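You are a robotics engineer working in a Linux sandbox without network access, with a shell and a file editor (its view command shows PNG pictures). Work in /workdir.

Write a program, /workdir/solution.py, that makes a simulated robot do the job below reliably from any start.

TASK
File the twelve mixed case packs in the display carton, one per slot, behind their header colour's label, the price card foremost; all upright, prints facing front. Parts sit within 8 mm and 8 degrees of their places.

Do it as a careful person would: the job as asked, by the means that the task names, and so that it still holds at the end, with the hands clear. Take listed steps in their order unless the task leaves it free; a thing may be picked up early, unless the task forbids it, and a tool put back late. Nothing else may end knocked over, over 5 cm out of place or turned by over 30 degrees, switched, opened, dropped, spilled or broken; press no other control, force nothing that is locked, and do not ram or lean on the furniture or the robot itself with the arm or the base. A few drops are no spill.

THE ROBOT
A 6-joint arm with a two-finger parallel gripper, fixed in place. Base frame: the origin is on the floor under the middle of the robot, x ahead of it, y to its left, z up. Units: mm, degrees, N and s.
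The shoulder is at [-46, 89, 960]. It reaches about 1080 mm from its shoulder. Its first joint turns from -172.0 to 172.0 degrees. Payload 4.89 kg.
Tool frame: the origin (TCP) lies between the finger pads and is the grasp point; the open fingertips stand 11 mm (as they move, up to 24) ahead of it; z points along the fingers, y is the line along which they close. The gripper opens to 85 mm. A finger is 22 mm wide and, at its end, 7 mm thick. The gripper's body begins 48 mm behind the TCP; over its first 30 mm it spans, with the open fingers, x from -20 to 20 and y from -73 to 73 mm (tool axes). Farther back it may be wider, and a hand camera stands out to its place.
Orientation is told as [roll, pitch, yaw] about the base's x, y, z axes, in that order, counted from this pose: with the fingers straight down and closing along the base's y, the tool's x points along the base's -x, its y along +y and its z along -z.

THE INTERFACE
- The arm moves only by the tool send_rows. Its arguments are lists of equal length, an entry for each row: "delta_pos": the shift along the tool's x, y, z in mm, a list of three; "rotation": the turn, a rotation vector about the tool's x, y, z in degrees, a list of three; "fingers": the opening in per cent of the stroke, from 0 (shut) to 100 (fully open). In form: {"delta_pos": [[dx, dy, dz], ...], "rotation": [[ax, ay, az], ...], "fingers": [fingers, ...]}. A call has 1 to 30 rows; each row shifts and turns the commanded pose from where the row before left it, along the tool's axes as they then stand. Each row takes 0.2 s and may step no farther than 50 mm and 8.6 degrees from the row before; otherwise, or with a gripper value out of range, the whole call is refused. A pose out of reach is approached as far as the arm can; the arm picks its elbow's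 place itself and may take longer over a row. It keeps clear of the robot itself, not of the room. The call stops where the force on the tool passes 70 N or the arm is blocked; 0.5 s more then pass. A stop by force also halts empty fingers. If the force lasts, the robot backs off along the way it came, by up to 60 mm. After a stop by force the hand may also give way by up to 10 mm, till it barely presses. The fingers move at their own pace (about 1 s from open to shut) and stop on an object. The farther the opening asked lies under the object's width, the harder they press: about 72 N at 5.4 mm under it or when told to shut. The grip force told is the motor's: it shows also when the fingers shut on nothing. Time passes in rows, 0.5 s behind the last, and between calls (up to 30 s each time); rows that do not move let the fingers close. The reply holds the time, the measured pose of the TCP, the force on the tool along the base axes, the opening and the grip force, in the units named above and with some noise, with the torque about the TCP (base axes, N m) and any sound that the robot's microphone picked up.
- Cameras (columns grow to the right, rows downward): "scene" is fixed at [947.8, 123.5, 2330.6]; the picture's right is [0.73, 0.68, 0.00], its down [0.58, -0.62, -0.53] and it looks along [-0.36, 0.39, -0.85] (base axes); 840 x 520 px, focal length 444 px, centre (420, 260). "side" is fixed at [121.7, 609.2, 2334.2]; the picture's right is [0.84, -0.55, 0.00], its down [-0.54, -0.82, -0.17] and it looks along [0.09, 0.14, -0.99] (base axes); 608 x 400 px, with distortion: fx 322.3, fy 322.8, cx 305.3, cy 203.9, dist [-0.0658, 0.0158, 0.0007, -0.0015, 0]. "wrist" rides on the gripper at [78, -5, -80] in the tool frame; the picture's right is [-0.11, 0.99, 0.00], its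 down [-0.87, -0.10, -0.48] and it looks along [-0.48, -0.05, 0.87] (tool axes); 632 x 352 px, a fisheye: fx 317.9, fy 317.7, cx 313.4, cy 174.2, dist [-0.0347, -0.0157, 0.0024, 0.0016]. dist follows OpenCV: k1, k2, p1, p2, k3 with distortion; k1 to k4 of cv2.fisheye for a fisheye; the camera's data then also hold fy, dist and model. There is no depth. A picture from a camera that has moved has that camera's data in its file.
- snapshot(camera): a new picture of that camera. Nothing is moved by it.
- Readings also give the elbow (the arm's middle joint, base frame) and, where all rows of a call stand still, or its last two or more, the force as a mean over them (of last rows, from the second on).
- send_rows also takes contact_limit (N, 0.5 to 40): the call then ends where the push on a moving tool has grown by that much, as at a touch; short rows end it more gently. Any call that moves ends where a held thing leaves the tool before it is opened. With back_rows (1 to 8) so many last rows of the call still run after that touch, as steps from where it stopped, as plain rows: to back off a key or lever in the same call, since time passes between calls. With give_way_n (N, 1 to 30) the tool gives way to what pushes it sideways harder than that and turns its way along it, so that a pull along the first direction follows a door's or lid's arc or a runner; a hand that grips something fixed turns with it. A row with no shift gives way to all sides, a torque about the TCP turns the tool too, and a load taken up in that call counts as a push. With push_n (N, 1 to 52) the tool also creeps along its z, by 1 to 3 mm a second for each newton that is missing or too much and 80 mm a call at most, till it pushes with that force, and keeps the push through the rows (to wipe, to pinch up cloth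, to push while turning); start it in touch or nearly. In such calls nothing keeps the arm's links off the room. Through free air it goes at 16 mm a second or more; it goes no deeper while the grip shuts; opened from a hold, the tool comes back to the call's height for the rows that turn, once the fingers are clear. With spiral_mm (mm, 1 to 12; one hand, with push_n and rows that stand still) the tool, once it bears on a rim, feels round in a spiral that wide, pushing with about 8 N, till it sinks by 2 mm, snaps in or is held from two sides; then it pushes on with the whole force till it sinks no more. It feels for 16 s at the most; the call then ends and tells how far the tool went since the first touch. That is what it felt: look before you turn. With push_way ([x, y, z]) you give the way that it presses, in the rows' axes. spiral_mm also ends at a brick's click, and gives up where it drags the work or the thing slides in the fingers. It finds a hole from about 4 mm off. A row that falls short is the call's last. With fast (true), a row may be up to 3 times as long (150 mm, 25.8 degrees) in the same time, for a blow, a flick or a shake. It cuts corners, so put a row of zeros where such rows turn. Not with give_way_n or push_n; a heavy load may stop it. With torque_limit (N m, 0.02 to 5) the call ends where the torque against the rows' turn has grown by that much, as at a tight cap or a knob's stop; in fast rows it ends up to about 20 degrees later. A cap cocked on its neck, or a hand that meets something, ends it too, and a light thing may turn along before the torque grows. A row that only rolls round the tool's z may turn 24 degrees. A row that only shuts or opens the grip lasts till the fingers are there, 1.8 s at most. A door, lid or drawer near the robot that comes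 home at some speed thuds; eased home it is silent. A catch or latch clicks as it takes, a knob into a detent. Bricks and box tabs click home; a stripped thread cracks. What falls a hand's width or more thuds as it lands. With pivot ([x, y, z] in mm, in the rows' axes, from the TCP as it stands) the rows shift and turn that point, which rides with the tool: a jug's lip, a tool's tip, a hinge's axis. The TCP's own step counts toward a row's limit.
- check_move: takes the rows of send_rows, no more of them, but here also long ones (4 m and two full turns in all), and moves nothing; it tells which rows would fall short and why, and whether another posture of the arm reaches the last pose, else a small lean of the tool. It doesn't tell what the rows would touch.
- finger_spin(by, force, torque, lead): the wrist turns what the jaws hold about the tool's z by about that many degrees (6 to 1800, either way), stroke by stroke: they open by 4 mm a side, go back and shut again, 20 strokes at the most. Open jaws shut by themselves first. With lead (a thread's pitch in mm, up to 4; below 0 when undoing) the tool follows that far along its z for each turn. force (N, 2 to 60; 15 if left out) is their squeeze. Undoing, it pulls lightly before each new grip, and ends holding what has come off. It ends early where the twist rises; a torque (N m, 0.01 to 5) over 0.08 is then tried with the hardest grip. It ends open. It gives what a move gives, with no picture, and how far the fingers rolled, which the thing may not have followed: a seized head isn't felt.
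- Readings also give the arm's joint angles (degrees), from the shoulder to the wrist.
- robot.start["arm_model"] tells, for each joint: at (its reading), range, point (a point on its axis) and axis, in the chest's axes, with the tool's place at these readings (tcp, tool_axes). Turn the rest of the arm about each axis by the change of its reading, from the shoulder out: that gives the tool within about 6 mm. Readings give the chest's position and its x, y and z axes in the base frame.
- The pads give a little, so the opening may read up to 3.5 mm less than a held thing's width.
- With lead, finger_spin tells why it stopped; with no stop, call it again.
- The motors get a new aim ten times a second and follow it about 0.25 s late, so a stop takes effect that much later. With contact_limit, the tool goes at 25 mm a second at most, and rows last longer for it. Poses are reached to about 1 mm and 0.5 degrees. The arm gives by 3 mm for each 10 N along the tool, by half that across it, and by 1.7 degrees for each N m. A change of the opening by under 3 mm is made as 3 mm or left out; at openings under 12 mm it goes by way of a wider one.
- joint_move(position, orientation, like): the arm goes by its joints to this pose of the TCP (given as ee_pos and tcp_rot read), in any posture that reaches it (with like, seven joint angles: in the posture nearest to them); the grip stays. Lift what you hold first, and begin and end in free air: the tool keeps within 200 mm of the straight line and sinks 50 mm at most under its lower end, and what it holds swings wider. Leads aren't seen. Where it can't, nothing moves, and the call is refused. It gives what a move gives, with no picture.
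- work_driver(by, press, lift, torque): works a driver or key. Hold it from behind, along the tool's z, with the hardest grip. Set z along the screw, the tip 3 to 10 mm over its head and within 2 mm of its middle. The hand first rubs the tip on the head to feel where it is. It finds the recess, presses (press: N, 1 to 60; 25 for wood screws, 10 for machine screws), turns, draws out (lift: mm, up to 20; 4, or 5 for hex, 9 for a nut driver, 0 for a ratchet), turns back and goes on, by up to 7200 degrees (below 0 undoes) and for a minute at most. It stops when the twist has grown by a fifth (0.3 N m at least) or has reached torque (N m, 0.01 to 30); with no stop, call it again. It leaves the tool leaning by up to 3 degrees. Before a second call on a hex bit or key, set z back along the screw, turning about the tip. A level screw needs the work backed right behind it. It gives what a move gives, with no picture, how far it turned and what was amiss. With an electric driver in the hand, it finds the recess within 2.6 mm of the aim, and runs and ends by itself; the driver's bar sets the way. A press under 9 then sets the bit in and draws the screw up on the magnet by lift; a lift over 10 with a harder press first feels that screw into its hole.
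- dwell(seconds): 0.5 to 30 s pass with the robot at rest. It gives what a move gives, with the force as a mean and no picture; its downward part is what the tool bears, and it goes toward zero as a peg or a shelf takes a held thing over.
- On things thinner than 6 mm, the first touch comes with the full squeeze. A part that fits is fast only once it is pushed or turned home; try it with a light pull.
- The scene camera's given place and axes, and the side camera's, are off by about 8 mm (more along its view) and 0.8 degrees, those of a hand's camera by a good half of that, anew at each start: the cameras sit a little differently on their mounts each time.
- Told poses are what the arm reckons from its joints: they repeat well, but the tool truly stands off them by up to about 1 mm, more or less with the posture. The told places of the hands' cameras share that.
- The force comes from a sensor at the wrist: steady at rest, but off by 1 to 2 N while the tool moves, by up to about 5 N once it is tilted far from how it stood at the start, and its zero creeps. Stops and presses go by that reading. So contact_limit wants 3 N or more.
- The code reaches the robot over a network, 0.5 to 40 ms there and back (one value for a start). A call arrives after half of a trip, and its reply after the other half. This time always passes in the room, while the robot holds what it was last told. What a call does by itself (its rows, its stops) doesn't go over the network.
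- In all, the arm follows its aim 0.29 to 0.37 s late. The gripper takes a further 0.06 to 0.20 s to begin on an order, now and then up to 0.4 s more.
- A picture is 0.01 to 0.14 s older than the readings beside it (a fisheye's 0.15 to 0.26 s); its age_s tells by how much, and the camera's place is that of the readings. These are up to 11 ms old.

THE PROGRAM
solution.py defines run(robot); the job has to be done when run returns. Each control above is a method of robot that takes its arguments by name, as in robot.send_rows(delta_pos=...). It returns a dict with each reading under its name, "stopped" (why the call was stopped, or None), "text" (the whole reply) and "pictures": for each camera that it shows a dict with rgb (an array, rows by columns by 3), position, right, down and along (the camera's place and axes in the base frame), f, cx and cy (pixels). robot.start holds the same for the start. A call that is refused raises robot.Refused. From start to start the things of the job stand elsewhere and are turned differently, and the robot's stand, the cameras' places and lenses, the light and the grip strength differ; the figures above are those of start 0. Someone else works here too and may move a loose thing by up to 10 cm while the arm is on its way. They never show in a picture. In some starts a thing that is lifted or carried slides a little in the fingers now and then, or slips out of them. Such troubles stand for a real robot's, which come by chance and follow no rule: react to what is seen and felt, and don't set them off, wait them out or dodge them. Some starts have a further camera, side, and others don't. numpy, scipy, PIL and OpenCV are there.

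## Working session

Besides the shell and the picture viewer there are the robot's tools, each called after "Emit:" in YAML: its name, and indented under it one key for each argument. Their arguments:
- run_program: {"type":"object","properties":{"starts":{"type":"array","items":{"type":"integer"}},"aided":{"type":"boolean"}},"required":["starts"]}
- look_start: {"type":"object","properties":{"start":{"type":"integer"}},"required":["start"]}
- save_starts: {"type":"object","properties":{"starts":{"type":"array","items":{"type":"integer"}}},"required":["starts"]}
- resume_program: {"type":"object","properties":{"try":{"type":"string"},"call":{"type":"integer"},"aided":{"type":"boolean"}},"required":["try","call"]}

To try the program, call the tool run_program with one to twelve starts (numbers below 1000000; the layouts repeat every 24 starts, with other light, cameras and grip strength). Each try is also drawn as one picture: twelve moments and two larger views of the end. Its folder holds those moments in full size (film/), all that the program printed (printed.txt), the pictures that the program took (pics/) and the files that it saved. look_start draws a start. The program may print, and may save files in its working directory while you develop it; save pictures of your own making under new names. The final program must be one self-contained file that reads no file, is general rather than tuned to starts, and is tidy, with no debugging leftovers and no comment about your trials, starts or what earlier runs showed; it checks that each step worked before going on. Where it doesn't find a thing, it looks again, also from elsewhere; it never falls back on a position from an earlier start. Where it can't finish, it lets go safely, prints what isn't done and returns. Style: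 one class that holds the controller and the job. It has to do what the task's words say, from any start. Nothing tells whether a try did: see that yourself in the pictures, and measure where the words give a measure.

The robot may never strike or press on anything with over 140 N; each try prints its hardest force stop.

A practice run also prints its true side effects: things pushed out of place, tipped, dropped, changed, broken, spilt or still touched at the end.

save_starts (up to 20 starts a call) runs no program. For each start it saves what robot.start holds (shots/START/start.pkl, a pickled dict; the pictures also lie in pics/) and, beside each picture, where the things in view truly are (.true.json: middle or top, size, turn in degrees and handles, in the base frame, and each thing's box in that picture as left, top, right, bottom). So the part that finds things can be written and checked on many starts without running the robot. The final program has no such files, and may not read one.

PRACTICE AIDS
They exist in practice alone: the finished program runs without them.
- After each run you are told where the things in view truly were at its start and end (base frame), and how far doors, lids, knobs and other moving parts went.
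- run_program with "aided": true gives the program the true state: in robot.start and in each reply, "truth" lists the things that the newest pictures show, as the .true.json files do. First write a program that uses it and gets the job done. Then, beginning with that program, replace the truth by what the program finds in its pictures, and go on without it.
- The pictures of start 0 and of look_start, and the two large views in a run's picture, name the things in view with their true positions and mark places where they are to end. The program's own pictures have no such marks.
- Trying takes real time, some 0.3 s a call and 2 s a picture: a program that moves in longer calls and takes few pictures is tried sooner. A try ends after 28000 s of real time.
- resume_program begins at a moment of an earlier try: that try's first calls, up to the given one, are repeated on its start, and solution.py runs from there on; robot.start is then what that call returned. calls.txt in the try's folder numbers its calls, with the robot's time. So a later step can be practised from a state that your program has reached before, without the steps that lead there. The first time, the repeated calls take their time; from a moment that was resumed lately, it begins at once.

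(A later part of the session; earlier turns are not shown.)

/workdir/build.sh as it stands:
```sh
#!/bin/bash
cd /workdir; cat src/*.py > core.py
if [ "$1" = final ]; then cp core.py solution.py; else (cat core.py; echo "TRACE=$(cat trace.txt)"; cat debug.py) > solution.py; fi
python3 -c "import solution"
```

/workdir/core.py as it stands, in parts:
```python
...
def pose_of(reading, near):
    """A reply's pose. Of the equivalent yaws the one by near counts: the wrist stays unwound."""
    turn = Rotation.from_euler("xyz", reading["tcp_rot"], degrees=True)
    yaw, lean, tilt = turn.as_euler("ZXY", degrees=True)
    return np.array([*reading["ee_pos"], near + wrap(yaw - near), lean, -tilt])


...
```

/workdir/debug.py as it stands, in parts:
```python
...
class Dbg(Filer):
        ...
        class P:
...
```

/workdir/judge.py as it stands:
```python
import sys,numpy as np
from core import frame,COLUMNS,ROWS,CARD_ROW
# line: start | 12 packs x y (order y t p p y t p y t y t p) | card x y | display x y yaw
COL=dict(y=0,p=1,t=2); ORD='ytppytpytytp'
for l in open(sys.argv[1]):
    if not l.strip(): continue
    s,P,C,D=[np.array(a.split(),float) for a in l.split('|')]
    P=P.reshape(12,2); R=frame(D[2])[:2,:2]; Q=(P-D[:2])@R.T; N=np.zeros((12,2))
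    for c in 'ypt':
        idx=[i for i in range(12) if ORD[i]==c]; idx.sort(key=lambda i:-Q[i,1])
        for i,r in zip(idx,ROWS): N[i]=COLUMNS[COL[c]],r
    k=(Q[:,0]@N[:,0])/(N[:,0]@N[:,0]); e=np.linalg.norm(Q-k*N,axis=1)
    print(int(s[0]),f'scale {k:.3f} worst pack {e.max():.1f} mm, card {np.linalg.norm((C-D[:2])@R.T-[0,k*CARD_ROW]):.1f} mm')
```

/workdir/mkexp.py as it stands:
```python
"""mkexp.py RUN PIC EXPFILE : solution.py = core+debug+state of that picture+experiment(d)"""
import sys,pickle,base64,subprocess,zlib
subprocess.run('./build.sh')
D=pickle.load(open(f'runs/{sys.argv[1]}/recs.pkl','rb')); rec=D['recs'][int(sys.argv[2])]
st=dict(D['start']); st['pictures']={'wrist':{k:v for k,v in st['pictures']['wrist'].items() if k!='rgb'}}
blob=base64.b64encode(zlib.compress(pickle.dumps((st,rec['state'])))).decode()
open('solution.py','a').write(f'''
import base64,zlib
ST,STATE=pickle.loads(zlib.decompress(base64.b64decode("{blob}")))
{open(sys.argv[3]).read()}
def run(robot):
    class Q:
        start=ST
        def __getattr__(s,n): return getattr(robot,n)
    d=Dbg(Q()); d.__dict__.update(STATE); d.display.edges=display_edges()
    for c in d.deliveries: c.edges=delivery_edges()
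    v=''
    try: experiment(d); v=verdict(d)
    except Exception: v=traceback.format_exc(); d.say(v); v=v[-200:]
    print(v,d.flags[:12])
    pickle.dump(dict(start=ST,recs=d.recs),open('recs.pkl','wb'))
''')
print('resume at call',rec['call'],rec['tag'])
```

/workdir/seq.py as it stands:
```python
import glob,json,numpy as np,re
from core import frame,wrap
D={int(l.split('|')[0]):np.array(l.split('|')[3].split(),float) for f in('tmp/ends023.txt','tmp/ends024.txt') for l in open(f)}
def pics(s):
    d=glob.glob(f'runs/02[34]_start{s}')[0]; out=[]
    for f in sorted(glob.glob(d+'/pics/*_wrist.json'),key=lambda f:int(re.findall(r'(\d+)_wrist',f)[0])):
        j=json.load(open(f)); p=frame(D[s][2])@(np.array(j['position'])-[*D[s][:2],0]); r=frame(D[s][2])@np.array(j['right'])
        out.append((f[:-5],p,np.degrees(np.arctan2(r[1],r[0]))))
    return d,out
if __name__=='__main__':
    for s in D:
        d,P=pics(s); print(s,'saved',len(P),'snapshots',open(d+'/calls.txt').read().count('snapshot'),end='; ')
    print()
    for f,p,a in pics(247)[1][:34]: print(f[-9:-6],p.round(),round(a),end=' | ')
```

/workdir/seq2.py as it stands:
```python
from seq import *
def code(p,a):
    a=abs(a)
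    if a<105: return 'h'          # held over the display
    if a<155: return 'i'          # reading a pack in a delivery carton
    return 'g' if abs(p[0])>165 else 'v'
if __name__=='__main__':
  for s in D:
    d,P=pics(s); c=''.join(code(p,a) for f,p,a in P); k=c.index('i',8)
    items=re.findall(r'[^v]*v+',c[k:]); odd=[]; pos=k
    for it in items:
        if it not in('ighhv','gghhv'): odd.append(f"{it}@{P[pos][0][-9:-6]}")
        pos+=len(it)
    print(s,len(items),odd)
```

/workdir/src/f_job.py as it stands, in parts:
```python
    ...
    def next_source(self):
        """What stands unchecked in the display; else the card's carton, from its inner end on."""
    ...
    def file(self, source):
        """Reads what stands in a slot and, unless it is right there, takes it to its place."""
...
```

```bash
cd /workdir && grep -B4 -A8 "^#555 " runs/030_start241/log.txt | cut -c1-150; grep -A3 "inspect (0.0, -66.3) ('card'" runs/030_start247/log.txt | grep pic
cat > x3.py <<'EOF'
def experiment(d):
    d.reading=d.robot.dwell(seconds=.5); d.pose=pose_of(d.reading,d.pose[3])
    d.file(d.next_source()); d.file(d.next_source()); print('card checked',d.display.card.checked)
EOF
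N=$(grep -A3 "inspect (0.0, -66.3) ('card'" runs/030_start247/log.txt | grep "pic.*grasp" | tail -1 | cut -d' ' -f3); python3 mkexp.py 030_start247 $N x3.py
```

```text
   held err [-0.4  0.   1. ] tilt 0 yaw -180
   search dis 0.55 moved [ 0.1 -0.7  0.   0. ] err [-0.3  0.3 -1.1 -0.3] 2nd 0.28
  #553 mv carry 1066.5 [470.8, 575.2, 1057.7] [0.1, 0.1, 145.1] [0.5, -1.6, 0.0] 2.0 
   -> carry [(85.0, 17.3, None), (0.0, -40.5, 'pink')] True
#555 pic 93 file>transfer>insert>lower>lower
   held err [-0.2 -0.1  1.5] tilt 0 yaw 180
   search dis 0.47 moved [0. 0. 0. 0.] err [-0.3  0.3 -1.1 -0.3] 2nd 0.47
  #556 mv lower 1069.3 [470.7, 575.4, 1056.4] [0.1, 0.1, 144.6] [-0.1, -1.8, 0.0] 2.0 
  #557 mv sink 1076.0 [470.6, 575.7, 1035.7] [0.1, 0.1, 144.6] [0.1, -1.2, -0.3] 2.0 
  #558 mv sink 1078.8 [470.5, 575.5, 1029.1] [0.1, 0.1, 144.6] [0.8, -2.0, -0.5] 2.0 ['stopped in row 11: the force on the tool changed by as much as 
  #559 mv sink 1080.7 [470.4, 575.7, 1033.1] [0.1, 0.1, 144.6] [0.2, -1.5, -0.6] 2.0 
  #560 mv sink 1084.0 [470.4, 575.6, 1023.8] [0.1, 0.1, 144.6] [0.6, -1.9, 0.1] 2.0 
  #561 mv trim 1085.3 [471.8, 575.2, 1023.8] [0.1, 0.1, 144.6] [0.2, -1.8, -0.6] 2.0 
#59 pic 17 file>inspect>inspect>read_pack
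#260 pic 46 file>grasp
resume at call 260 file>grasp
```

Emit:
resume_program:
  try: "023_start247"
  call: 246
  aided: true

```text
start 247: the program ran to its end; ended at 547 s after 47 calls; force stops 0; side effects: none; picture: runs/031_start247/film.png
truly, at the start (base frame, mm): yellow-topped case pack middle [822.0, 232.0, 890.0], turned -134.0 degrees; teal-topped case pack middle [412.0, 672.0, 890.0], turned 43.0 degrees; pink-topped case pack middle [769.0, 283.0, 890.0], turned -134.0 degrees; pink-topped case pack middle [742.0, 309.0, 890.0], turned -134.0 degrees; yellow-topped case pack middle [361.0, 726.0, 890.0], turned 43.0 degrees; teal-topped case pack middle [437.0, 646.0, 890.0], turned 43.0 degrees; pink-topped case pack middle [849.0, 206.0, 890.0], turned -134.0 degrees; yellow-topped case pack middle [387.0, 699.0, 890.0], turned 43.0 degrees; teal-topped case pack middle [311.0, 779.0, 890.0], turned 43.0 degrees; yellow-topped case pack middle [796.0, 257.0, 890.0], turned -134.0 degrees; teal-topped case pack middle [876.0, 181.0, 890.0], turned -134.0 degrees; pink-topped case pack middle [336.0, 753.0, 890.0], turned 43.0 degrees; price card middle [749.0, 177.0, 812.0], turned -44.0 degrees; display carton middle [585.0, 467.0, 789.0], turned -46.0 degrees; delivery carton middle [798.0, 228.0, 789.0], turned -44.0 degrees
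truly, at the end (base frame, mm): yellow-topped case pack middle [522.0, 568.0, 890.0], turned -47.0 degrees; teal-topped case pack middle [412.0, 672.0, 890.0], turned 43.0 degrees; pink-topped case pack middle [603.0, 485.0, 890.0], turned -46.0 degrees; pink-topped case pack middle [631.0, 512.0, 890.0], turned -47.0 degrees; yellow-topped case pack middle [361.0, 726.0, 890.0], turned 43.0 degrees; teal-topped case pack middle [437.0, 646.0, 890.0], turned 43.0 degrees; pink-topped case pack middle [849.0, 206.0, 890.0], turned -134.0 degrees; yellow-topped case pack middle [387.0, 699.0, 890.0], turned 43.0 degrees; teal-topped case pack middle [311.0, 779.0, 890.0], turned 43.0 degrees; yellow-topped case pack middle [551.0, 596.0, 890.0], turned -47.0 degrees; teal-topped case pack middle [875.0, 181.0, 890.0], turned -134.0 degrees; pink-topped case pack middle [336.0, 753.0, 890.0], turned 43.0 degrees; price card middle [532.0, 418.0, 812.0], turned -46.0 degrees; display carton middle [585.0, 467.0, 789.0], turned -46.0 degrees
card checked True
VERDICT BAD 5 worst 3.2 [('teal-', 385, 90, 2), ('yello', 225, 90, 2), ('teal-', 349, 90, 2), ('pink-', 371, -87, 2)] []
```

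```bash
cd /workdir && ./build.sh final; R=$(ls -d runs/*_start247 | tail -1); echo $R; grep -E "straddle|set_fingers|grip|held err|LOWER" $R/log.txt | cut -c1-150
```

```text
runs/031_start247
  #9 mv straddle 461.6 [747.2, 175.1, 1059.5] [0.0, -0.2, -43.9] [0.2, 0.7, -0.4] 30.0 
  #10 mv straddle 469.5 [748.2, 175.5, 890.5] [0.0, -0.2, -43.8] [-0.5, 0.3, 0.0] 30.4 
  #11 mv straddle 471.7 [748.1, 175.6, 878.9] [0.0, 0.3, -43.8] [0.4, 0.5, 0.0] 30.0 
  #12 mv set_fingers 473.1 [748.1, 175.6, 878.9] [0.0, 0.3, -43.8] [0.2, 0.7, 0.2] 13.2 
  #13 mv straddle 476.5 [748.1, 175.4, 847.7] [0.0, 0.3, -43.8] [-0.1, 0.9, 0.3] 13.2 
  #14 mv set_fingers 478.3 [748.0, 175.5, 847.7] [0.0, -0.2, -43.8] [-0.4, 0.9, 0.4] 3.2 
   grip 3.2 84.8 tilt 0
   held err [-1.2 -0.3  0.3] tilt 0 yaw 0
   held err [-1.5 -0.   0.1] tilt 1 yaw 0
   held err [-1.1  0.3 -0.6] tilt 1 yaw 1
   LOWER (0.0, -66.0) along 0.0 skew 0.0 h 0.8
  #39 mv set_fingers 536.6 [534.1, 418.4, 848.6] [0.3, 0.2, -46.5] [0.5, 0.5, -0.2] 16.0 
  #41 mv set_fingers 539.2 [534.0, 418.3, 890.1] [0.3, 0.2, -46.5] [-0.5, 0.5, -0.8] 0.0 
  #42 mv set_fingers 540.6 [534.0, 418.3, 890.0] [0.3, 0.2, -46.5] [-0.4, 0.5, -0.9] 16.0 
```

```bash
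cd /workdir && cmp core.py solution.py && md5sum solution.py && awk 'length>100' solution.py; grep -nE "truth|pickle|open\(|Dbg" solution.py; python3 -c "print([s%24 for s in (30000,30026,30052,30078,30104,30130,30156,30182,30208,30234,30260,30286)],[s%24 for s in (600001,600027,600053,600079,600105,600131,600157,600183,600209,600235,600261,600287)])"
```

```text
d81a2b05b1d87827771aa5fd17ac3138  solution.py
[0, 2, 4, 6, 8, 10, 12, 14, 16, 18, 20, 22] [1, 3, 5, 7, 9, 11, 13, 15, 17, 19, 21, 23]
```

Emit:
run_program:
  starts: [30000,30026,30052,30078,30104,30130,30156,30182,30208,30234,30260,30286]

```text
start 30000: the program ran to its end; ended at 1001 s after 520 calls; force stops 0; side effects: filed b6 on the floor; picture: runs/032_start30000/film.png
truly, at the start (base frame, mm): yellow-topped case pack middle [175.0, 787.0, 874.0], turned 63.0 degrees; teal-topped case pack middle [205.0, 772.0, 874.0], turned 63.0 degrees; pink-topped case pack middle [236.0, 757.0, 874.0], turned 63.0 degrees; pink-topped case pack middle [266.0, 742.0, 874.0], turned 63.0 degrees; yellow-topped case pack middle [326.0, 711.0, 874.0], turned 63.0 degrees; teal-topped case pack middle [296.0, 727.0, 874.0], turned 63.0 degrees; pink-topped case pack middle [715.0, 286.0, 874.0], turned -125.0 degrees; yellow-topped case pack middle [771.0, 247.0, 874.0], turned -125.0 degrees; teal-topped case pack middle [660.0, 325.0, 874.0], turned -125.0 degrees; yellow-topped case pack middle [632.0, 344.0, 874.0], turned -125.0 degrees; teal-topped case pack middle [744.0, 266.0, 874.0], turned -125.0 degrees; pink-topped case pack middle [688.0, 305.0, 874.0], turned -125.0 degrees; price card middle [651.0, 229.0, 802.0], turned -35.0 degrees; delivery carton middle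 [240.0, 735.0, 780.0], turned -27.0 degrees; display carton middle [468.0, 514.0, 780.0], turned -36.0 degrees; bare phone case middle [445.0, 820.0, 758.0], turned -53.0 degrees
truly, at the end (base frame, mm): yellow-topped case pack middle [376.0, 571.0, 874.0], turned -36.0 degrees; teal-topped case pack middle [550.0, 442.0, 874.0], turned -36.0 degrees; pink-topped case pack middle [466.0, 509.0, 874.0], turned -36.0 degrees; pink-topped case pack middle [479.0, 530.0, 874.0], turned -36.0 degrees; yellow-topped case pack middle [394.0, 597.0, 874.0], turned -36.0 degrees; teal-topped case pack middle [571.0, 473.0, 874.0], turned -36.0 degrees; pink-topped case pack middle [499.0, 556.0, 874.0], turned -36.0 degrees; yellow-topped case pack middle [356.0, 541.0, 874.0], turned -36.0 degrees; teal-topped case pack middle [590.0, 499.0, 874.0], turned -36.0 degrees; yellow-topped case pack middle [413.0, 621.0, 874.0], turned -36.0 degrees; teal-topped case pack middle [534.0, 421.0, 874.0], turned -36.0 degrees; pink-topped case pack middle [-39.0, 469.0, 8.0], turned -127.0 degrees; price card middle [429.0, 462.0, 802.0], turned -36.0 degrees; display carton middle [468.0, 514.0, 780.0], turned -36.0 degrees
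Not filed: a pink pack.

start 30026: the program ran to its end; ended at 1192 s after 590 calls; force stops 0; side effects: none; picture: runs/032_start30026/film.png
truly, at the start (base frame, mm): yellow-topped case pack middle [234.0, 757.0, 866.0], turned 55.0 degrees; teal-topped case pack middle [260.0, 739.0, 866.0], turned 55.0 degrees; pink-topped case pack middle [339.0, 683.0, 866.0], turned 55.0 degrees; pink-topped case pack middle [700.0, 317.0, 866.0], turned -138.0 degrees; yellow-topped case pack middle [787.0, 223.0, 866.0], turned -138.0 degrees; teal-topped case pack middle [312.0, 702.0, 866.0], turned 55.0 degrees; pink-topped case pack middle [721.0, 294.0, 866.0], turned -138.0 degrees; yellow-topped case pack middle [365.0, 665.0, 866.0], turned 55.0 degrees; teal-topped case pack middle [678.0, 341.0, 866.0], turned -138.0 degrees; yellow-topped case pack middle [765.0, 247.0, 866.0], turned -138.0 degrees; teal-topped case pack middle [286.0, 720.0, 866.0], turned 55.0 degrees; pink-topped case pack middle [743.0, 270.0, 866.0], turned -138.0 degrees; price card middle [672.0, 231.0, 797.0], turned -48.0 degrees
truly, at the end (base frame, mm): yellow-topped case pack middle [469.0, 588.0, 865.0], turned -48.0 degrees; teal-topped case pack middle [561.0, 395.0, 865.0], turned -48.0 degrees; pink-topped case pack middle [492.0, 472.0, 865.0], turned -48.0 degrees; pink-topped case pack middle [561.0, 529.0, 865.0], turned -48.0 degrees; yellow-topped case pack middle [423.0, 548.0, 866.0], turned -48.0 degrees; teal-topped case pack middle [598.0, 429.0, 865.0], turned -48.0 degrees; pink-topped case pack middle [539.0, 511.0, 865.0], turned -48.0 degrees; yellow-topped case pack middle [488.0, 606.0, 866.0], turned -48.0 degrees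; teal-topped case pack middle [628.0, 451.0, 866.0], turned -48.0 degrees; yellow-topped case pack middle [445.0, 564.0, 866.0], turned -48.0 degrees; teal-topped case pack middle [583.0, 415.0, 865.0], turned -48.0 degrees; pink-topped case pack middle [515.0, 490.0, 866.0], turned -48.0 degrees; price card middle [471.0, 452.0, 797.0], turned -48.0 degrees; display carton middle [518.0, 493.0, 777.0], turned -48.0 degrees; delivery carton middle [292.0, 695.0, 777.0], turned -35.0 degrees
Everything is filed.

start 30052: the program ran to its end; ended at 1034 s after 512 calls; force stops 0; side effects: none; picture: runs/032_start30052/film.png
truly, at the start (base frame, mm): yellow-topped case pack middle [496.0, 770.0, 868.0], turned 39.0 degrees; teal-topped case pack middle [514.0, 748.0, 868.0], turned 39.0 degrees; pink-topped case pack middle [539.0, 717.0, 868.0], turned 39.0 degrees; pink-topped case pack middle [556.0, 695.0, 868.0], turned 39.0 degrees; yellow-topped case pack middle [578.0, 669.0, 868.0], turned 39.0 degrees; teal-topped case pack middle [599.0, 642.0, 868.0], turned 39.0 degrees; pink-topped case pack middle [826.0, 286.0, 868.0], turned -140.0 degrees; yellow-topped case pack middle [852.0, 256.0, 868.0], turned -140.0 degrees; teal-topped case pack middle [870.0, 234.0, 868.0], turned -140.0 degrees; yellow-topped case pack middle [917.0, 178.0, 868.0], turned 40.0 degrees; teal-topped case pack middle [935.0, 156.0, 868.0], turned -140.0 degrees; pink-topped case pack middle [895.0, 204.0, 868.0], turned 40.0 degrees; price card middle [818.0, 165.0, 795.0], turned -50.0 degrees
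truly, at the end (base frame, mm): yellow-topped case pack middle [622.0, 523.0, 868.0], turned -51.0 degrees; teal-topped case pack middle [761.0, 357.0, 868.0], turned -51.0 degrees; pink-topped case pack middle [668.0, 423.0, 868.0], turned -51.0 degrees; pink-topped case pack middle [694.0, 442.0, 868.0], turned -51.0 degrees; yellow-topped case pack middle [651.0, 547.0, 868.0], turned -51.0 degrees; teal-topped case pack middle [787.0, 377.0, 868.0], turned -51.0 degrees; pink-topped case pack middle [744.0, 481.0, 868.0], turned -51.0 degrees; yellow-topped case pack middle [671.0, 563.0, 868.0], turned -51.0 degrees; teal-topped case pack middle [807.0, 394.0, 868.0], turned -51.0 degrees; yellow-topped case pack middle [598.0, 506.0, 868.0], turned -51.0 degrees; teal-topped case pack middle [735.0, 334.0, 868.0], turned -51.0 degrees; pink-topped case pack middle [715.0, 459.0, 868.0], turned -51.0 degrees; price card middle [644.0, 406.0, 795.0], turned -51.0 degrees; display carton middle [697.0, 446.0, 774.0], turned -51.0 degrees; delivery carton middle [869.0, 207.0, 774.0], turned -50.0 degrees
Everything is filed.

start 30078: the program ran to its end; ended at 1024 s after 531 calls; force stops 0; side effects: none; picture: runs/032_start30078/film.png
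truly, at the start (base frame, mm): yellow-topped case pack middle [363.0, 781.0, 870.0], turned 45.0 degrees; teal-topped case pack middle [339.0, 805.0, 870.0], turned 45.0 degrees; pink-topped case pack middle [411.0, 734.0, 870.0], turned 45.0 degrees; pink-topped case pack middle [387.0, 758.0, 870.0], turned 45.0 degrees; yellow-topped case pack middle [822.0, 411.0, 870.0], turned -130.0 degrees; teal-topped case pack middle [315.0, 829.0, 870.0], turned 45.0 degrees; pink-topped case pack middle [873.0, 368.0, 870.0], turned -130.0 degrees; yellow-topped case pack middle [795.0, 434.0, 870.0], turned -130.0 degrees; teal-topped case pack middle [847.0, 390.0, 870.0], turned -130.0 degrees; yellow-topped case pack middle [290.0, 853.0, 870.0], turned 45.0 degrees; teal-topped case pack middle [769.0, 455.0, 870.0], turned -130.0 degrees; pink-topped case pack middle [898.0, 346.0, 870.0], turned -130.0 degrees; price card middle [777.0, 339.0, 798.0], turned -40.0 degrees
truly, at the end (base frame, mm): yellow-topped case pack middle [489.0, 642.0, 870.0], turned -48.0 degrees; teal-topped case pack middle [635.0, 480.0, 870.0], turned -48.0 degrees; pink-topped case pack middle [614.0, 607.0, 870.0], turned -48.0 degrees; pink-topped case pack middle [584.0, 581.0, 870.0], turned -48.0 degrees; yellow-topped case pack middle [513.0, 663.0, 870.0], turned -48.0 degrees; teal-topped case pack middle [613.0, 460.0, 870.0], turned -48.0 degrees; pink-topped case pack middle [560.0, 562.0, 870.0], turned -48.0 degrees; yellow-topped case pack middle [539.0, 688.0, 870.0], turned -48.0 degrees; teal-topped case pack middle [662.0, 507.0, 870.0], turned -48.0 degrees; yellow-topped case pack middle [469.0, 623.0, 870.0], turned -48.0 degrees; teal-topped case pack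 middle [682.0, 525.0, 870.0], turned -48.0 degrees; pink-topped case pack middle [542.0, 543.0, 870.0], turned -47.0 degrees; price card middle [521.0, 524.0, 798.0], turned -47.0 degrees; display carton middle [569.0, 568.0, 776.0], turned -48.0 degrees
Everything is filed.

start 30104: the program ran to its end; ended at 1184 s after 607 calls; force stops 0; side effects: none; picture: runs/032_start30104/film.png
truly, at the start (base frame, mm): yellow-topped case pack middle [262.0, 780.0, 879.0], turned 54.0 degrees; teal-topped case pack middle [317.0, 740.0, 879.0], turned 54.0 degrees; pink-topped case pack middle [816.0, 392.0, 879.0], turned -142.0 degrees; pink-topped case pack middle [879.0, 312.0, 879.0], turned -142.0 degrees; yellow-topped case pack middle [344.0, 720.0, 879.0], turned 54.0 degrees; teal-topped case pack middle [774.0, 445.0, 879.0], turned -142.0 degrees; pink-topped case pack middle [836.0, 366.0, 879.0], turned -142.0 degrees; yellow-topped case pack middle [371.0, 701.0, 879.0], turned 54.0 degrees; teal-topped case pack middle [235.0, 800.0, 879.0], turned 54.0 degrees; yellow-topped case pack middle [794.0, 419.0, 879.0], turned -142.0 degrees; teal-topped case pack middle [289.0, 760.0, 879.0], turned 54.0 degrees; pink-topped case pack middle [857.0, 339.0, 879.0], turned -142.0 degrees; price card middle [758.0, 330.0, 808.0], turned -52.0 degrees
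truly, at the end (base frame, mm): yellow-topped case pack middle [439.0, 598.0, 879.0], turned -39.0 degrees; teal-topped case pack middle [647.0, 513.0, 879.0], turned -39.0 degrees; pink-topped case pack middle [576.0, 599.0, 879.0], turned -39.0 degrees; pink-topped case pack middle [522.0, 531.0, 879.0], turned -39.0 degrees; yellow-topped case pack middle [456.0, 621.0, 880.0], turned -39.0 degrees; teal-topped case pack middle [665.0, 537.0, 879.0], turned -39.0 degrees; pink-topped case pack middle [558.0, 575.0, 879.0], turned -39.0 degrees; yellow-topped case pack middle [472.0, 642.0, 879.0], turned -39.0 degrees; teal-topped case pack middle [601.0, 456.0, 879.0], turned -39.0 degrees; yellow-topped case pack middle [495.0, 669.0, 880.0], turned -39.0 degrees; teal-topped case pack middle [622.0, 481.0, 879.0], turned -39.0 degrees; pink-topped case pack middle [541.0, 557.0, 879.0], turned -39.0 degrees; price card middle [504.0, 506.0, 808.0], turned -39.0 degrees; display carton middle [545.0, 558.0, 786.0], turned -39.0 degrees
Everything is filed.

start 30130: the program ran to its end; ended at 1703 s after 839 calls; force stops 0; side effects: none; picture: runs/032_start30130/film.png
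truly, at the start (base frame, mm): yellow-topped case pack middle [397.0, 681.0, 883.0], turned 39.0 degrees; teal-topped case pack middle [419.0, 653.0, 883.0], turned 39.0 degrees; pink-topped case pack middle [855.0, 69.0, 883.0], turned -140.0 degrees; pink-topped case pack middle [461.0, 602.0, 883.0], turned 39.0 degrees; yellow-topped case pack middle [483.0, 574.0, 883.0], turned 39.0 degrees; teal-topped case pack middle [506.0, 546.0, 883.0], turned 39.0 degrees; pink-topped case pack middle [790.0, 147.0, 883.0], turned 40.0 degrees; yellow-topped case pack middle [809.0, 124.0, 883.0], turned 40.0 degrees; teal-topped case pack middle [442.0, 625.0, 883.0], turned 39.0 degrees; yellow-topped case pack middle [763.0, 179.0, 883.0], turned 40.0 degrees; teal-topped case pack middle [836.0, 91.0, 883.0], turned 40.0 degrees; pink-topped case pack middle [882.0, 36.0, 883.0], turned -140.0 degrees; price card middle [754.0, 51.0, 806.0], turned -50.0 degrees; display carton middle [625.0, 346.0, 783.0], turned -50.0 degrees
truly, at the end (base frame, mm): yellow-topped case pack middle [522.0, 410.0, 883.0], turned -50.0 degrees; teal-topped case pack middle [664.0, 228.0, 883.0], turned -50.0 degrees; pink-topped case pack middle [621.0, 342.0, 883.0], turned -50.0 degrees; pink-topped case pack middle [642.0, 359.0, 883.0], turned -51.0 degrees; yellow-topped case pack middle [545.0, 429.0, 883.0], turned -50.0 degrees; teal-topped case pack middle [715.0, 271.0, 883.0], turned -50.0 degrees; pink-topped case pack middle [672.0, 385.0, 883.0], turned -50.0 degrees; yellow-topped case pack middle [571.0, 450.0, 883.0], turned -51.0 degrees; teal-topped case pack middle [693.0, 254.0, 883.0], turned -50.0 degrees; yellow-topped case pack middle [592.0, 471.0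, 882.0], turned -50.0 degrees; teal-topped case pack middle [747.0, 296.0, 883.0], turned -50.0 degrees; pink-topped case pack middle [592.0, 318.0, 883.0], turned -50.0 degrees; price card middle [570.0, 300.0, 806.0], turned -50.0 degrees; display carton middle [625.0, 346.0, 783.0], turned -50.0 degrees
Everything is filed.

start 30156: the program ran to its end; ended at 1425 s after 714 calls; force stops 0; side effects: none; picture: runs/032_start30156/film.png
truly, at the start (base frame, mm): yellow-topped case pack middle [839.0, 302.0, 865.0], turned -123.0 degrees; teal-topped case pack middle [895.0, 266.0, 865.0], turned -123.0 degrees; pink-topped case pack middle [250.0, 717.0, 865.0], turned 53.0 degrees; pink-topped case pack middle [867.0, 284.0, 865.0], turned -123.0 degrees; yellow-topped case pack middle [329.0, 657.0, 865.0], turned 53.0 degrees; teal-topped case pack middle [382.0, 616.0, 865.0], turned 53.0 degrees; pink-topped case pack middle [754.0, 356.0, 865.0], turned -123.0 degrees; yellow-topped case pack middle [276.0, 698.0, 865.0], turned 53.0 degrees; teal-topped case pack middle [810.0, 321.0, 865.0], turned -123.0 degrees; yellow-topped case pack middle [302.0, 678.0, 865.0], turned 53.0 degrees; teal-topped case pack middle [355.0, 637.0, 865.0], turned 53.0 degrees; pink-topped case pack middle [782.0, 338.0, 865.0], turned -123.0 degrees; price card middle [777.0, 244.0, 794.0], turned -33.0 degrees; display carton middle [569.0, 477.0, 773.0], turned -29.0 degrees
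truly, at the end (base frame, mm): yellow-topped case pack middle [504.0, 579.0, 865.0], turned -29.0 degrees; teal-topped case pack middle [643.0, 390.0, 865.0], turned -29.0 degrees; pink-topped case pack middle [566.0, 474.0, 865.0], turned -29.0 degrees; pink-topped case pack middle [550.0, 441.0, 865.0], turned -29.0 degrees; yellow-topped case pack middle [489.0, 553.0, 865.0], turned -29.0 degrees; teal-topped case pack middle [673.0, 447.0, 865.0], turned -29.0 degrees; pink-topped case pack middle [598.0, 530.0, 865.0], turned -29.0 degrees; yellow-topped case pack middle [455.0, 492.0, 865.0], turned -29.0 degrees; teal-topped case pack middle [687.0, 470.0, 865.0], turned -29.0 degrees; yellow-topped case pack middle [474.0, 525.0, 865.0], turned -29.0 degrees; teal-topped case pack middle [657.0, 416.0, 865.0], turned -29.0 degrees; pink-topped case pack middle [583.0, 502.0, 865.0], turned -29.0 degrees; price card middle [538.0, 420.0, 794.0], turned -29.0 degrees; display carton middle [569.0, 478.0, 773.0], turned -29.0 degrees; delivery carton middle [812.0, 298.0, 773.0], turned -33.0 degrees
Everything is filed.

start 30182: the program ran to its end; ended at 1028 s after 515 calls; force stops 0; side effects: none; picture: runs/032_start30182/film.png
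truly, at the start (base frame, mm): yellow-topped case pack middle [751.0, 338.0, 864.0], turned -141.0 degrees; teal-topped case pack middle [667.0, 444.0, 864.0], turned -141.0 degrees; pink-topped case pack middle [231.0, 808.0, 864.0], turned 35.0 degrees; pink-topped case pack middle [709.0, 391.0, 864.0], turned -141.0 degrees; yellow-topped case pack middle [730.0, 365.0, 864.0], turned -141.0 degrees; teal-topped case pack middle [290.0, 725.0, 864.0], turned 35.0 degrees; pink-topped case pack middle [250.0, 781.0, 864.0], turned 35.0 degrees; yellow-topped case pack middle [688.0, 418.0, 864.0], turned -141.0 degrees; teal-topped case pack middle [270.0, 753.0, 864.0], turned 35.0 degrees; yellow-topped case pack middle [211.0, 836.0, 864.0], turned 35.0 degrees; teal-topped case pack middle [772.0, 312.0, 864.0], turned -141.0 degrees; pink-topped case pack middle [192.0, 864.0, 864.0], turned 35.0 degrees; price card middle [652.0, 329.0, 792.0], turned -51.0 degrees; display carton middle [463.0, 585.0, 771.0], turned -54.0 degrees; delivery carton middle [228.0, 781.0, 771.0], turned -55.0 degrees
truly, at the end (base frame, mm): yellow-topped case pack middle [365.0, 649.0, 864.0], turned -54.0 degrees; teal-topped case pack middle [569.0, 529.0, 864.0], turned -54.0 degrees; pink-topped case pack middle [458.0, 582.0, 864.0], turned -54.0 degrees; pink-topped case pack middle [511.0, 621.0, 864.0], turned -54.0 degrees; yellow-topped case pack middle [416.0, 685.0, 864.0], turned -54.0 degrees; teal-topped case pack middle [543.0, 509.0, 864.0], turned -54.0 degrees; pink-topped case pack middle [483.0, 599.0, 864.0], turned -54.0 degrees; yellow-topped case pack middle [442.0, 704.0, 864.0], turned -54.0 degrees; teal-topped case pack middle [517.0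, 491.0, 864.0], turned -54.0 degrees; yellow-topped case pack middle [391.0, 665.0, 864.0], turned -54.0 degrees; teal-topped case pack middle [493.0, 472.0, 864.0], turned -54.0 degrees; pink-topped case pack middle [429.0, 559.0, 864.0], turned -54.0 degrees; price card middle [410.0, 546.0, 792.0], turned -54.0 degrees; display carton middle [463.0, 585.0, 771.0], turned -54.0 degrees
Everything is filed.

start 30208: the program ran to its end; ended at 1089 s after 549 calls; force stops 0; side effects: none; picture: runs/032_start30208/film.png
truly, at the start (base frame, mm): yellow-topped case pack middle [288.0, 764.0, 863.0], turned 43.0 degrees; teal-topped case pack middle [353.0, 695.0, 863.0], turned 43.0 degrees; pink-topped case pack middle [335.0, 714.0, 863.0], turned 43.0 degrees; pink-topped case pack middle [823.0, 298.0, 863.0], turned 44.0 degrees; yellow-topped case pack middle [889.0, 230.0, 863.0], turned 44.0 degrees; teal-topped case pack middle [374.0, 672.0, 863.0], turned 43.0 degrees; pink-topped case pack middle [865.0, 255.0, 863.0], turned -136.0 degrees; yellow-topped case pack middle [312.0, 738.0, 863.0], turned -137.0 degrees; teal-topped case pack middle [777.0, 346.0, 863.0], turned -136.0 degrees; yellow-topped case pack middle [398.0, 646.0, 863.0], turned 43.0 degrees; teal-topped case pack middle [799.0, 323.0, 863.0], turned -136.0 degrees; pink-topped case pack middle [847.0, 274.0, 863.0], turned 44.0 degrees; price card middle [778.0, 233.0, 796.0], turned -46.0 degrees
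truly, at the end (base frame, mm): yellow-topped case pack middle [496.0, 548.0, 863.0], turned -57.0 degrees; teal-topped case pack middle [582.0, 364.0, 863.0], turned -57.0 degrees; pink-topped case pack middle [548.0, 462.0, 863.0], turned -57.0 degrees; pink-topped case pack middle [604.0, 498.0, 863.0], turned -57.0 degrees; yellow-topped case pack middle [468.0, 529.0, 863.0], turned -57.0 degrees; teal-topped case pack middle [608.0, 380.0, 863.0], turned -57.0 degrees; pink-topped case pack middle [529.0, 448.0, 863.0], turned -57.0 degrees; yellow-topped case pack middle [523.0, 565.0, 863.0], turned -57.0 degrees; teal-topped case pack middle [659.0, 413.0, 863.0], turned -57.0 degrees; yellow-topped case pack middle [542.0, 578.0, 863.0], turned -57.0 degrees; teal-topped case pack middle [633.0, 396.0, 863.0], turned -57.0 degrees; pink-topped case pack middle [577.0, 480.0, 863.0], turned -57.0 degrees; price card middle [505.0, 433.0, 796.0], turned -57.0 degrees; display carton middle [556.0, 467.0, 776.0], turned -57.0 degrees; delivery carton middle [330.0, 694.0, 776.0], turned -47.0 degrees
Everything is filed.

start 30234: the program ran to its end; ended at 986 s after 509 calls; force stops 0; side effects: none; picture: runs/032_start30234/film.png
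truly, at the start (base frame, mm): yellow-topped case pack middle [275.0, 757.0, 859.0], turned 30.0 degrees; teal-topped case pack middle [291.0, 730.0, 859.0], turned 30.0 degrees; pink-topped case pack middle [243.0, 811.0, 859.0], turned 30.0 degrees; pink-topped case pack middle [309.0, 698.0, 859.0], turned 30.0 degrees; yellow-topped case pack middle [259.0, 784.0, 859.0], turned 30.0 degrees; teal-topped case pack middle [230.0, 834.0, 859.0], turned 30.0 degrees; pink-topped case pack middle [677.0, 388.0, 859.0], turned -132.0 degrees; yellow-topped case pack middle [775.0, 300.0, 859.0], turned -132.0 degrees; teal-topped case pack middle [724.0, 346.0, 859.0], turned -132.0 degrees; yellow-topped case pack middle [751.0, 321.0, 859.0], turned -132.0 degrees; teal-topped case pack middle [704.0, 363.0, 859.0], turned -132.0 degrees; pink-topped case pack middle [794.0, 283.0, 859.0], turned -132.0 degrees; price card middle [686.0, 276.0, 792.0], turned -42.0 degrees
truly, at the end (base frame, mm): yellow-topped case pack middle [431.0, 598.0, 859.0], turned -33.0 degrees; teal-topped case pack middle [585.0, 467.0, 859.0], turned -33.0 degrees; pink-topped case pack middle [500.0, 521.0, 859.0], turned -33.0 degrees; pink-topped case pack middle [518.0, 548.0, 859.0], turned -33.0 degrees; yellow-topped case pack middle [413.0, 573.0, 859.0], turned -33.0 degrees; teal-topped case pack middle [566.0, 439.0, 859.0], turned -33.0 degrees; pink-topped case pack middle [533.0, 573.0, 859.0], turned -33.0 degrees; yellow-topped case pack middle [400.0, 554.0, 859.0], turned -33.0 degrees; teal-topped case pack middle [597.0, 489.0, 859.0], turned -33.0 degrees; yellow-topped case pack middle [445.0, 624.0, 859.0], turned -33.0 degrees; teal-topped case pack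 middle [613.0, 513.0, 859.0], turned -33.0 degrees; pink-topped case pack middle [481.0, 495.0, 859.0], turned -33.0 degrees; price card middle [469.0, 476.0, 792.0], turned -33.0 degrees; display carton middle [503.0, 527.0, 772.0], turned -33.0 degrees
Everything is filed.

start 30260: the program ran to its end; ended at 1051 s after 543 calls; force stops 0; side effects: none; picture: runs/032_start30260/film.png
truly, at the start (base frame, mm): yellow-topped case pack middle [311.0, 816.0, 882.0], turned 49.0 degrees; teal-topped case pack middle [339.0, 792.0, 882.0], turned 49.0 degrees; pink-topped case pack middle [366.0, 768.0, 882.0], turned 49.0 degrees; pink-topped case pack middle [394.0, 744.0, 882.0], turned 49.0 degrees; yellow-topped case pack middle [422.0, 720.0, 882.0], turned 49.0 degrees; teal-topped case pack middle [449.0, 697.0, 882.0], turned 49.0 degrees; pink-topped case pack middle [810.0, 330.0, 882.0], turned -132.0 degrees; yellow-topped case pack middle [783.0, 354.0, 882.0], turned -132.0 degrees; teal-topped case pack middle [755.0, 379.0, 882.0], turned -132.0 degrees; yellow-topped case pack middle [868.0, 277.0, 882.0], turned -132.0 degrees; teal-topped case pack middle [841.0, 301.0, 882.0], turned -132.0 degrees; pink-topped case pack middle [895.0, 252.0, 882.0], turned -132.0 degrees; price card middle [765.0, 249.0, 804.0], turned -42.0 degrees; delivery carton middle [365.0, 744.0, 781.0], turned -41.0 degrees; display carton middle [580.0, 514.0, 781.0], turned -42.0 degrees
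truly, at the end (base frame, mm): yellow-topped case pack middle [488.0, 585.0, 882.0], turned -42.0 degrees; teal-topped case pack middle [642.0, 404.0, 882.0], turned -42.0 degrees; pink-topped case pack middle [575.0, 506.0, 882.0], turned -42.0 degrees; pink-topped case pack middle [599.0, 534.0, 882.0], turned -42.0 degrees; yellow-topped case pack middle [514.0, 613.0, 882.0], turned -42.0 degrees; teal-topped case pack middle [661.0, 428.0, 882.0], turned -42.0 degrees; pink-topped case pack middle [618.0, 556.0, 882.0], turned -42.0 degrees; yellow-topped case pack middle [533.0, 637.0, 882.0], turned -42.0 degrees; teal-topped case pack middle [706.0, 478.0, 882.0], turned -42.0 degrees; yellow-topped case pack middle [463.0, 560.0, 882.0], turned -42.0 degrees; teal-topped case pack middle [682.0, 452.0, 882.0], turned -42.0 degrees; pink-topped case pack middle [550.0, 482.0, 882.0], turned -42.0 degrees; price card middle [533.0, 461.0, 804.0], turned -42.0 degrees; display carton middle [580.0, 514.0, 781.0], turned -42.0 degrees
Everything is filed.

start 30286: the program ran to its end; ended at 1474 s after 730 calls; force stops 0; side effects: none; picture: runs/032_start30286/film.png
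truly, at the start (base frame, mm): yellow-topped case pack middle [677.0, 348.0, 871.0], turned -116.0 degrees; teal-topped case pack middle [647.0, 363.0, 871.0], turned -116.0 degrees; pink-topped case pack middle [737.0, 320.0, 871.0], turned -116.0 degrees; pink-topped case pack middle [767.0, 305.0, 871.0], turned -116.0 degrees; yellow-topped case pack middle [337.0, 685.0, 871.0], turned 36.0 degrees; teal-topped case pack middle [317.0, 711.0, 871.0], turned 36.0 degrees; pink-topped case pack middle [239.0, 818.0, 871.0], turned 36.0 degrees; yellow-topped case pack middle [708.0, 334.0, 871.0], turned -116.0 degrees; teal-topped case pack middle [798.0, 290.0, 871.0], turned -116.0 degrees; yellow-topped case pack middle [278.0, 764.0, 871.0], turned 36.0 degrees; teal-topped case pack middle [298.0, 738.0, 871.0], turned 36.0 degrees; pink-topped case pack middle [259.0, 791.0, 871.0], turned 36.0 degrees; price card middle [690.0, 251.0, 801.0], turned -26.0 degrees; delivery carton middle [272.0, 744.0, 780.0], turned -54.0 degrees
truly, at the end (base frame, mm): yellow-topped case pack middle [459.0, 655.0, 872.0], turned -47.0 degrees; teal-topped case pack middle [599.0, 496.0, 871.0], turned -47.0 degrees; pink-topped case pack middle [532.0, 578.0, 872.0], turned -47.0 degrees; pink-topped case pack middle [461.0, 512.0, 872.0], turned -47.0 degrees; yellow-topped case pack middle [414.0, 616.0, 871.0], turned -47.0 degrees; teal-topped case pack middle [582.0, 481.0, 871.0], turned -47.0 degrees; pink-topped case pack middle [483.0, 530.0, 871.0], turned -47.0 degrees; yellow-topped case pack middle [431.0, 630.0, 871.0], turned -47.0 degrees; teal-topped case pack middle [537.0, 438.0, 871.0], turned -46.0 degrees; yellow-topped case pack middle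 [387.0, 587.0, 871.0], turned -47.0 degrees; teal-topped case pack middle [563.0, 459.0, 871.0], turned -47.0 degrees; pink-topped case pack middle [507.0, 555.0, 872.0], turned -47.0 degrees; price card middle [443.0, 495.0, 801.0], turned -47.0 degrees; display carton middle [490.0, 539.0, 780.0], turned -47.0 degrees; delivery carton middle [718.0, 309.0, 780.0], turned -26.0 degrees
Everything is filed.
```

```bash
cd /workdir && cp solution.py good_v2.py && cat > tmp/ends032.txt <<'EOF'
30000|376 571 550 442 466 509 479 530 394 597 571 473 499 556 356 541 590 499 413 621 534 421 -39 469|429 462|468 514 -36
30026|469 588 561 395 492 472 561 529 423 548 598 429 539 511 488 606 628 451 445 564 583 415 515 490|471 452|518 493 -48
30052|622 523 761 357 668 423 694 442 651 547 787 377 744 481 671 563 807 394 598 506 735 334 715 459|644 406|697 446 -51
30078|489 642 635 480 614 607 584 581 513 663 613 460 560 562 539 688 662 507 469 623 682 525 542 543|521 524|569 568 -48
30104|439 598 647 513 576 599 522 531 456 621 665 537 558 575 472 642 601 456 495 669 622 481 541 557|504 506|545 558 -39
30130|522 410 664 228 621 342 642 359 545 429 715 271 672 385 571 450 693 254 592 471 747 296 592 318|570 300|625 346 -50
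30156|504 579 643 390 566 474 550 441 489 553 673 447 598 530 455 492 687 470 474 525 657 416 583 502|538 420|569 478 -29
30182|365 649 569 529 458 582 511 621 416 685 543 509 483 599 442 704 517 491 391 665 493 472 429 559|410 546|463 585 -54
30208|496 548 582 364 548 462 604 498 468 529 608 380 529 448 523 565 659 413 542 578 633 396 577 480|505 433|556 467 -57
30234|431 598 585 467 500 521 518 548 413 573 566 439 533 573 400 554 597 489 445 624 613 513 481 495|469 476|503 527 -33
30260|488 585 642 404 575 506 599 534 514 613 661 428 618 556 533 637 706 478 463 560 682 452 550 482|533 461|580 514 -42
30286|459 655 599 496 532 578 461 512 414 616 582 481 483 530 431 630 537 438 387 587 563 459 507 555|443 495|490 539 -47
EOF
python3 judge.py tmp/ends032.txt
sed -i "s#for f in('tmp/ends023.txt','tmp/ends024.txt')#for f in sorted(glob.glob(__import__('os').environ.get('E','tmp/ends0*.txt')))#; s#runs/02\[34\]_start{s}')\[0\]#runs/*_start{s}')[0]#; s#d=glob.glob(f'runs/\*_start{s}')\[0\]#d=sorted(glob.glob(f'runs/*_start{s}'))[0]#" seq.py
E=tmp/ends032.txt python3 seq2.py
```

```text
30000 scale 0.998 worst pack 483.4 mm, card 1.3 mm
30026 scale 0.952 worst pack 6.0 mm, card 1.1 mm
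30052 scale 1.008 worst pack 4.4 mm, card 2.3 mm
30078 scale 1.005 worst pack 4.8 mm, card 1.3 mm
30104 scale 1.001 worst pack 5.8 mm, card 0.9 mm
30130 scale 1.069 worst pack 5.5 mm, card 1.2 mm
30156 scale 0.986 worst pack 4.8 mm, card 1.2 mm
30182 scale 1.003 worst pack 4.4 mm, card 0.6 mm
30208 scale 0.933 worst pack 5.4 mm, card 0.8 mm
30234 scale 0.930 worst pack 4.3 mm, card 0.7 mm
30260 scale 1.086 worst pack 4.4 mm, card 1.0 mm
30286 scale 0.985 worst pack 7.4 mm, card 0.7 mm
30000 12 ['igiighhv@110', 'igighhv@170']
30026 13 ['ighhgghhvv@192', 'hhvv@280', 'ighhhv@531', 'ighhhhv@586']
30052 13 []
30078 13 ['igiighhv@273']
30104 13 ['igiighhv@410', 'ighhhhv@589']
30130 13 ['ighhhhhhhhhv@069', 'ighhhv@328']
30156 13 ['ighhhv@465', 'ighhhhhhhv@516']
30182 13 ['ighhhv@378']
30208 13 ['ighhhhhv@199']
30234 13 ['iiiiigggighhv@038', 'gihhv@270', 'gihhv@309', 'gihhv@347', 'gihhv@382', 'gihhv@417', 'gihhv@453']
30260 13 []
30286 13 ['ighhhhhhhhhhhhv@504']
```

View /workdir/runs/032_start30000/film.png

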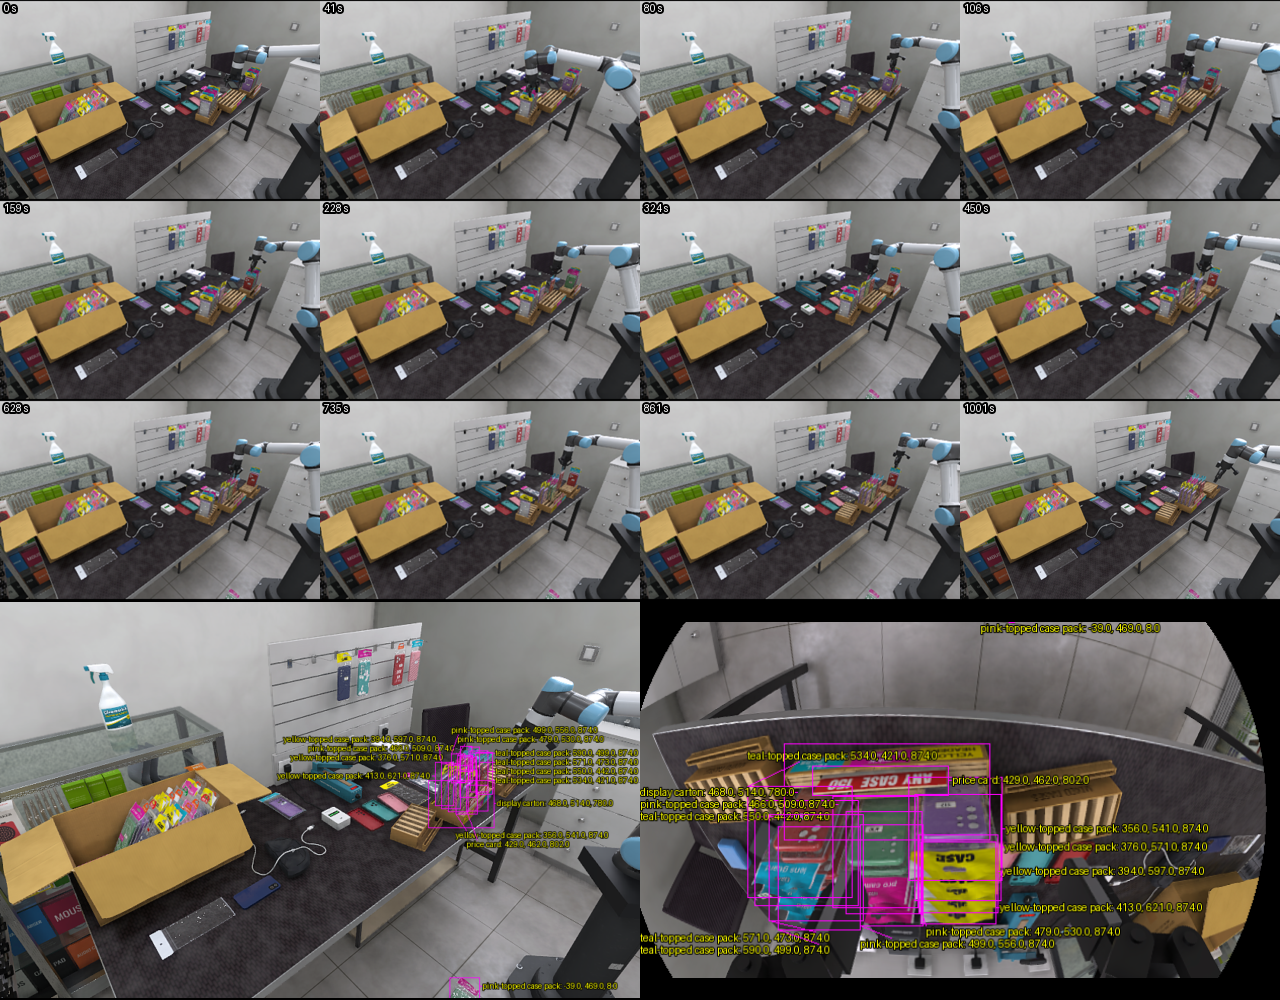

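```bash
cd /workdir && cat > callsof.py <<'EOF'
import sys
from seq2 import *
for a in sys.argv[1:]:
    s,lo,hi=map(int,a.split(':')); d,P=pics(s); L=[l.split() for l in open(d+'/calls.txt')]; C=[int(l[0]) for l in L if l[-1]=='snapshot']
    S=[(p[0][-9:-6],c,code(*p[1:]),p[1].round(1).tolist()) for p,c in zip(P[1:],C) if lo<=int(p[0][-9:-6])<=hi]; print(s,S)
    if hi-lo<30: print(' '.join(f'{l[0]}:{l[1]}{l[-1][1]}' for l in L[S[0][1]-1:S[-1][1]]))
EOF
python3 callsof.py 30000:170:195 30286:504:720 30130:69:230 30156:516:640 2413:225:340
cat > solution.py <<'EOF'
def run(robot):
    print(robot.start['text'][:420])
    r=robot.snapshot(camera='wrist')
    for t in r['truth']:
        if ('topped' in t['name'] and t['centre'][2]>895) or 'price' in t['name']: print(t)
EOF
```

```text
30000 [('170', 141, 'i', [123.8, -176.5, 1097.5]), ('173', 144, 'g', [298.7, -120.0, 1129.0]), ('186', 156, 'i', [157.6, -175.7, 1098.6]), ('190', 159, 'g', [332.9, -118.6, 1129.7])]
141:242.0n 142:244.8e 143:245.8w 144:245.8n 145:247.3e 146:249.0e 147:251.4e 148:252.8e 149:256.1e 150:257.9e 151:259.5e 152:262.0e 153:263.4e 154:266.9e 155:267.9w 156:267.9n 157:270.7e 158:271.7w 159:271.7n
30286 [('504', 451, 'i', [-223.4, -141.7, 1090.8]), ('508', 454, 'g', [-383.4, -78.1, 1122.5]), ('518', 464, 'h', [-85.1, -118.2, 1186.7]), ('521', 467, 'h', [-85.1, -4.0, 1151.8]), ('538', 483, 'h', [-95.6, -4.3, 1149.9]), ('552', 497, 'h', [-94.9, -3.4, 1149.7]), ('567', 511, 'h', [-92.8, -4.2, 1149.6]), ('581', 524, 'h', [-90.4, -3.2, 1150.3]), ('597', 540, 'h', [-89.1, -3.9, 1150.0]), ('638', 579, 'h', [-68.7, -4.6, 1150.2]), ('652', 593, 'h', [-75.2, -3.8, 1150.5]), ('667', 607, 'h', [-75.4, -4.1, 1150.2]), ('679', 619, 'h', [-78.0, -3.4, 1150.2]), ('693', 632, 'h', [-79.7, -4.7, 1150.5]), ('712', 651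, 'v', [0.4, -180.6, 1090.7]), ('716', 655, 'i', [251.8, -139.8, 1091.5]), ('720', 658, 'g', [392.0, -29.2, 1123.2])]
30130 [('069', 57, 'i', [33.7, -144.2, 1118.8]), ('074', 61, 'g', [219.0, -88.9, 1147.2]), ('088', 72, 'h', [-193.6, -133.6, 1215.3]), ('092', 75, 'h', [-192.4, 55.3, 1177.2]), ('105', 86, 'h', [-191.0, 56.1, 1177.1]), ('122', 100, 'h', [-192.2, 56.4, 1176.7]), ('145', 119, 'h', [-193.8, 55.8, 1177.0]), ('169', 140, 'h', [-197.9, 56.3, 1175.9]), ('195', 162, 'h', [-198.8, 54.5, 1176.2]), ('223', 187, 'h', [-197.0, 55.7, 1176.8])]
30156 [('516', 463, 'i', [-207.4, -106.0, 1085.4]), ('519', 466, 'g', [-370.8, -29.5, 1110.6]), ('533', 479, 'h', [-182.7, -92.0, 1176.9]), ('536', 482, 'h', [-184.1, -40.8, 1141.4]), ('546', 492, 'h', [-183.3, -40.1, 1142.3]), ('563', 508, 'h', [-183.5, -40.9, 1140.6]), ('579', 523, 'h', [-186.5, -40.6, 1141.3]), ('597', 541, 'h', [-185.7, -39.9, 1141.1]), ('615', 558, 'h', [-183.2, -40.3, 1140.9])]
2413 [('225', 189, 'i', [147.9, -162.9, 1108.8]), ('228', 192, 'g', [333.2, -112.5, 1124.8]), ('242', 205, 'h', [-76.8, -164.7, 1200.3]), ('245', 208, 'h', [-78.0, 22.4, 1160.6]), ('262', 223, 'h', [-78.5, 20.9, 1161.5]), ('289', 248, 'h', [-78.5, 20.5, 1161.2]), ('302', 260, 'h', [-80.2, 21.3, 1161.8]), ('318', 274, 'h', [-79.1, 22.3, 1161.5]), ('334', 289, 'h', [-76.8, 22.4, 1161.5])]
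```

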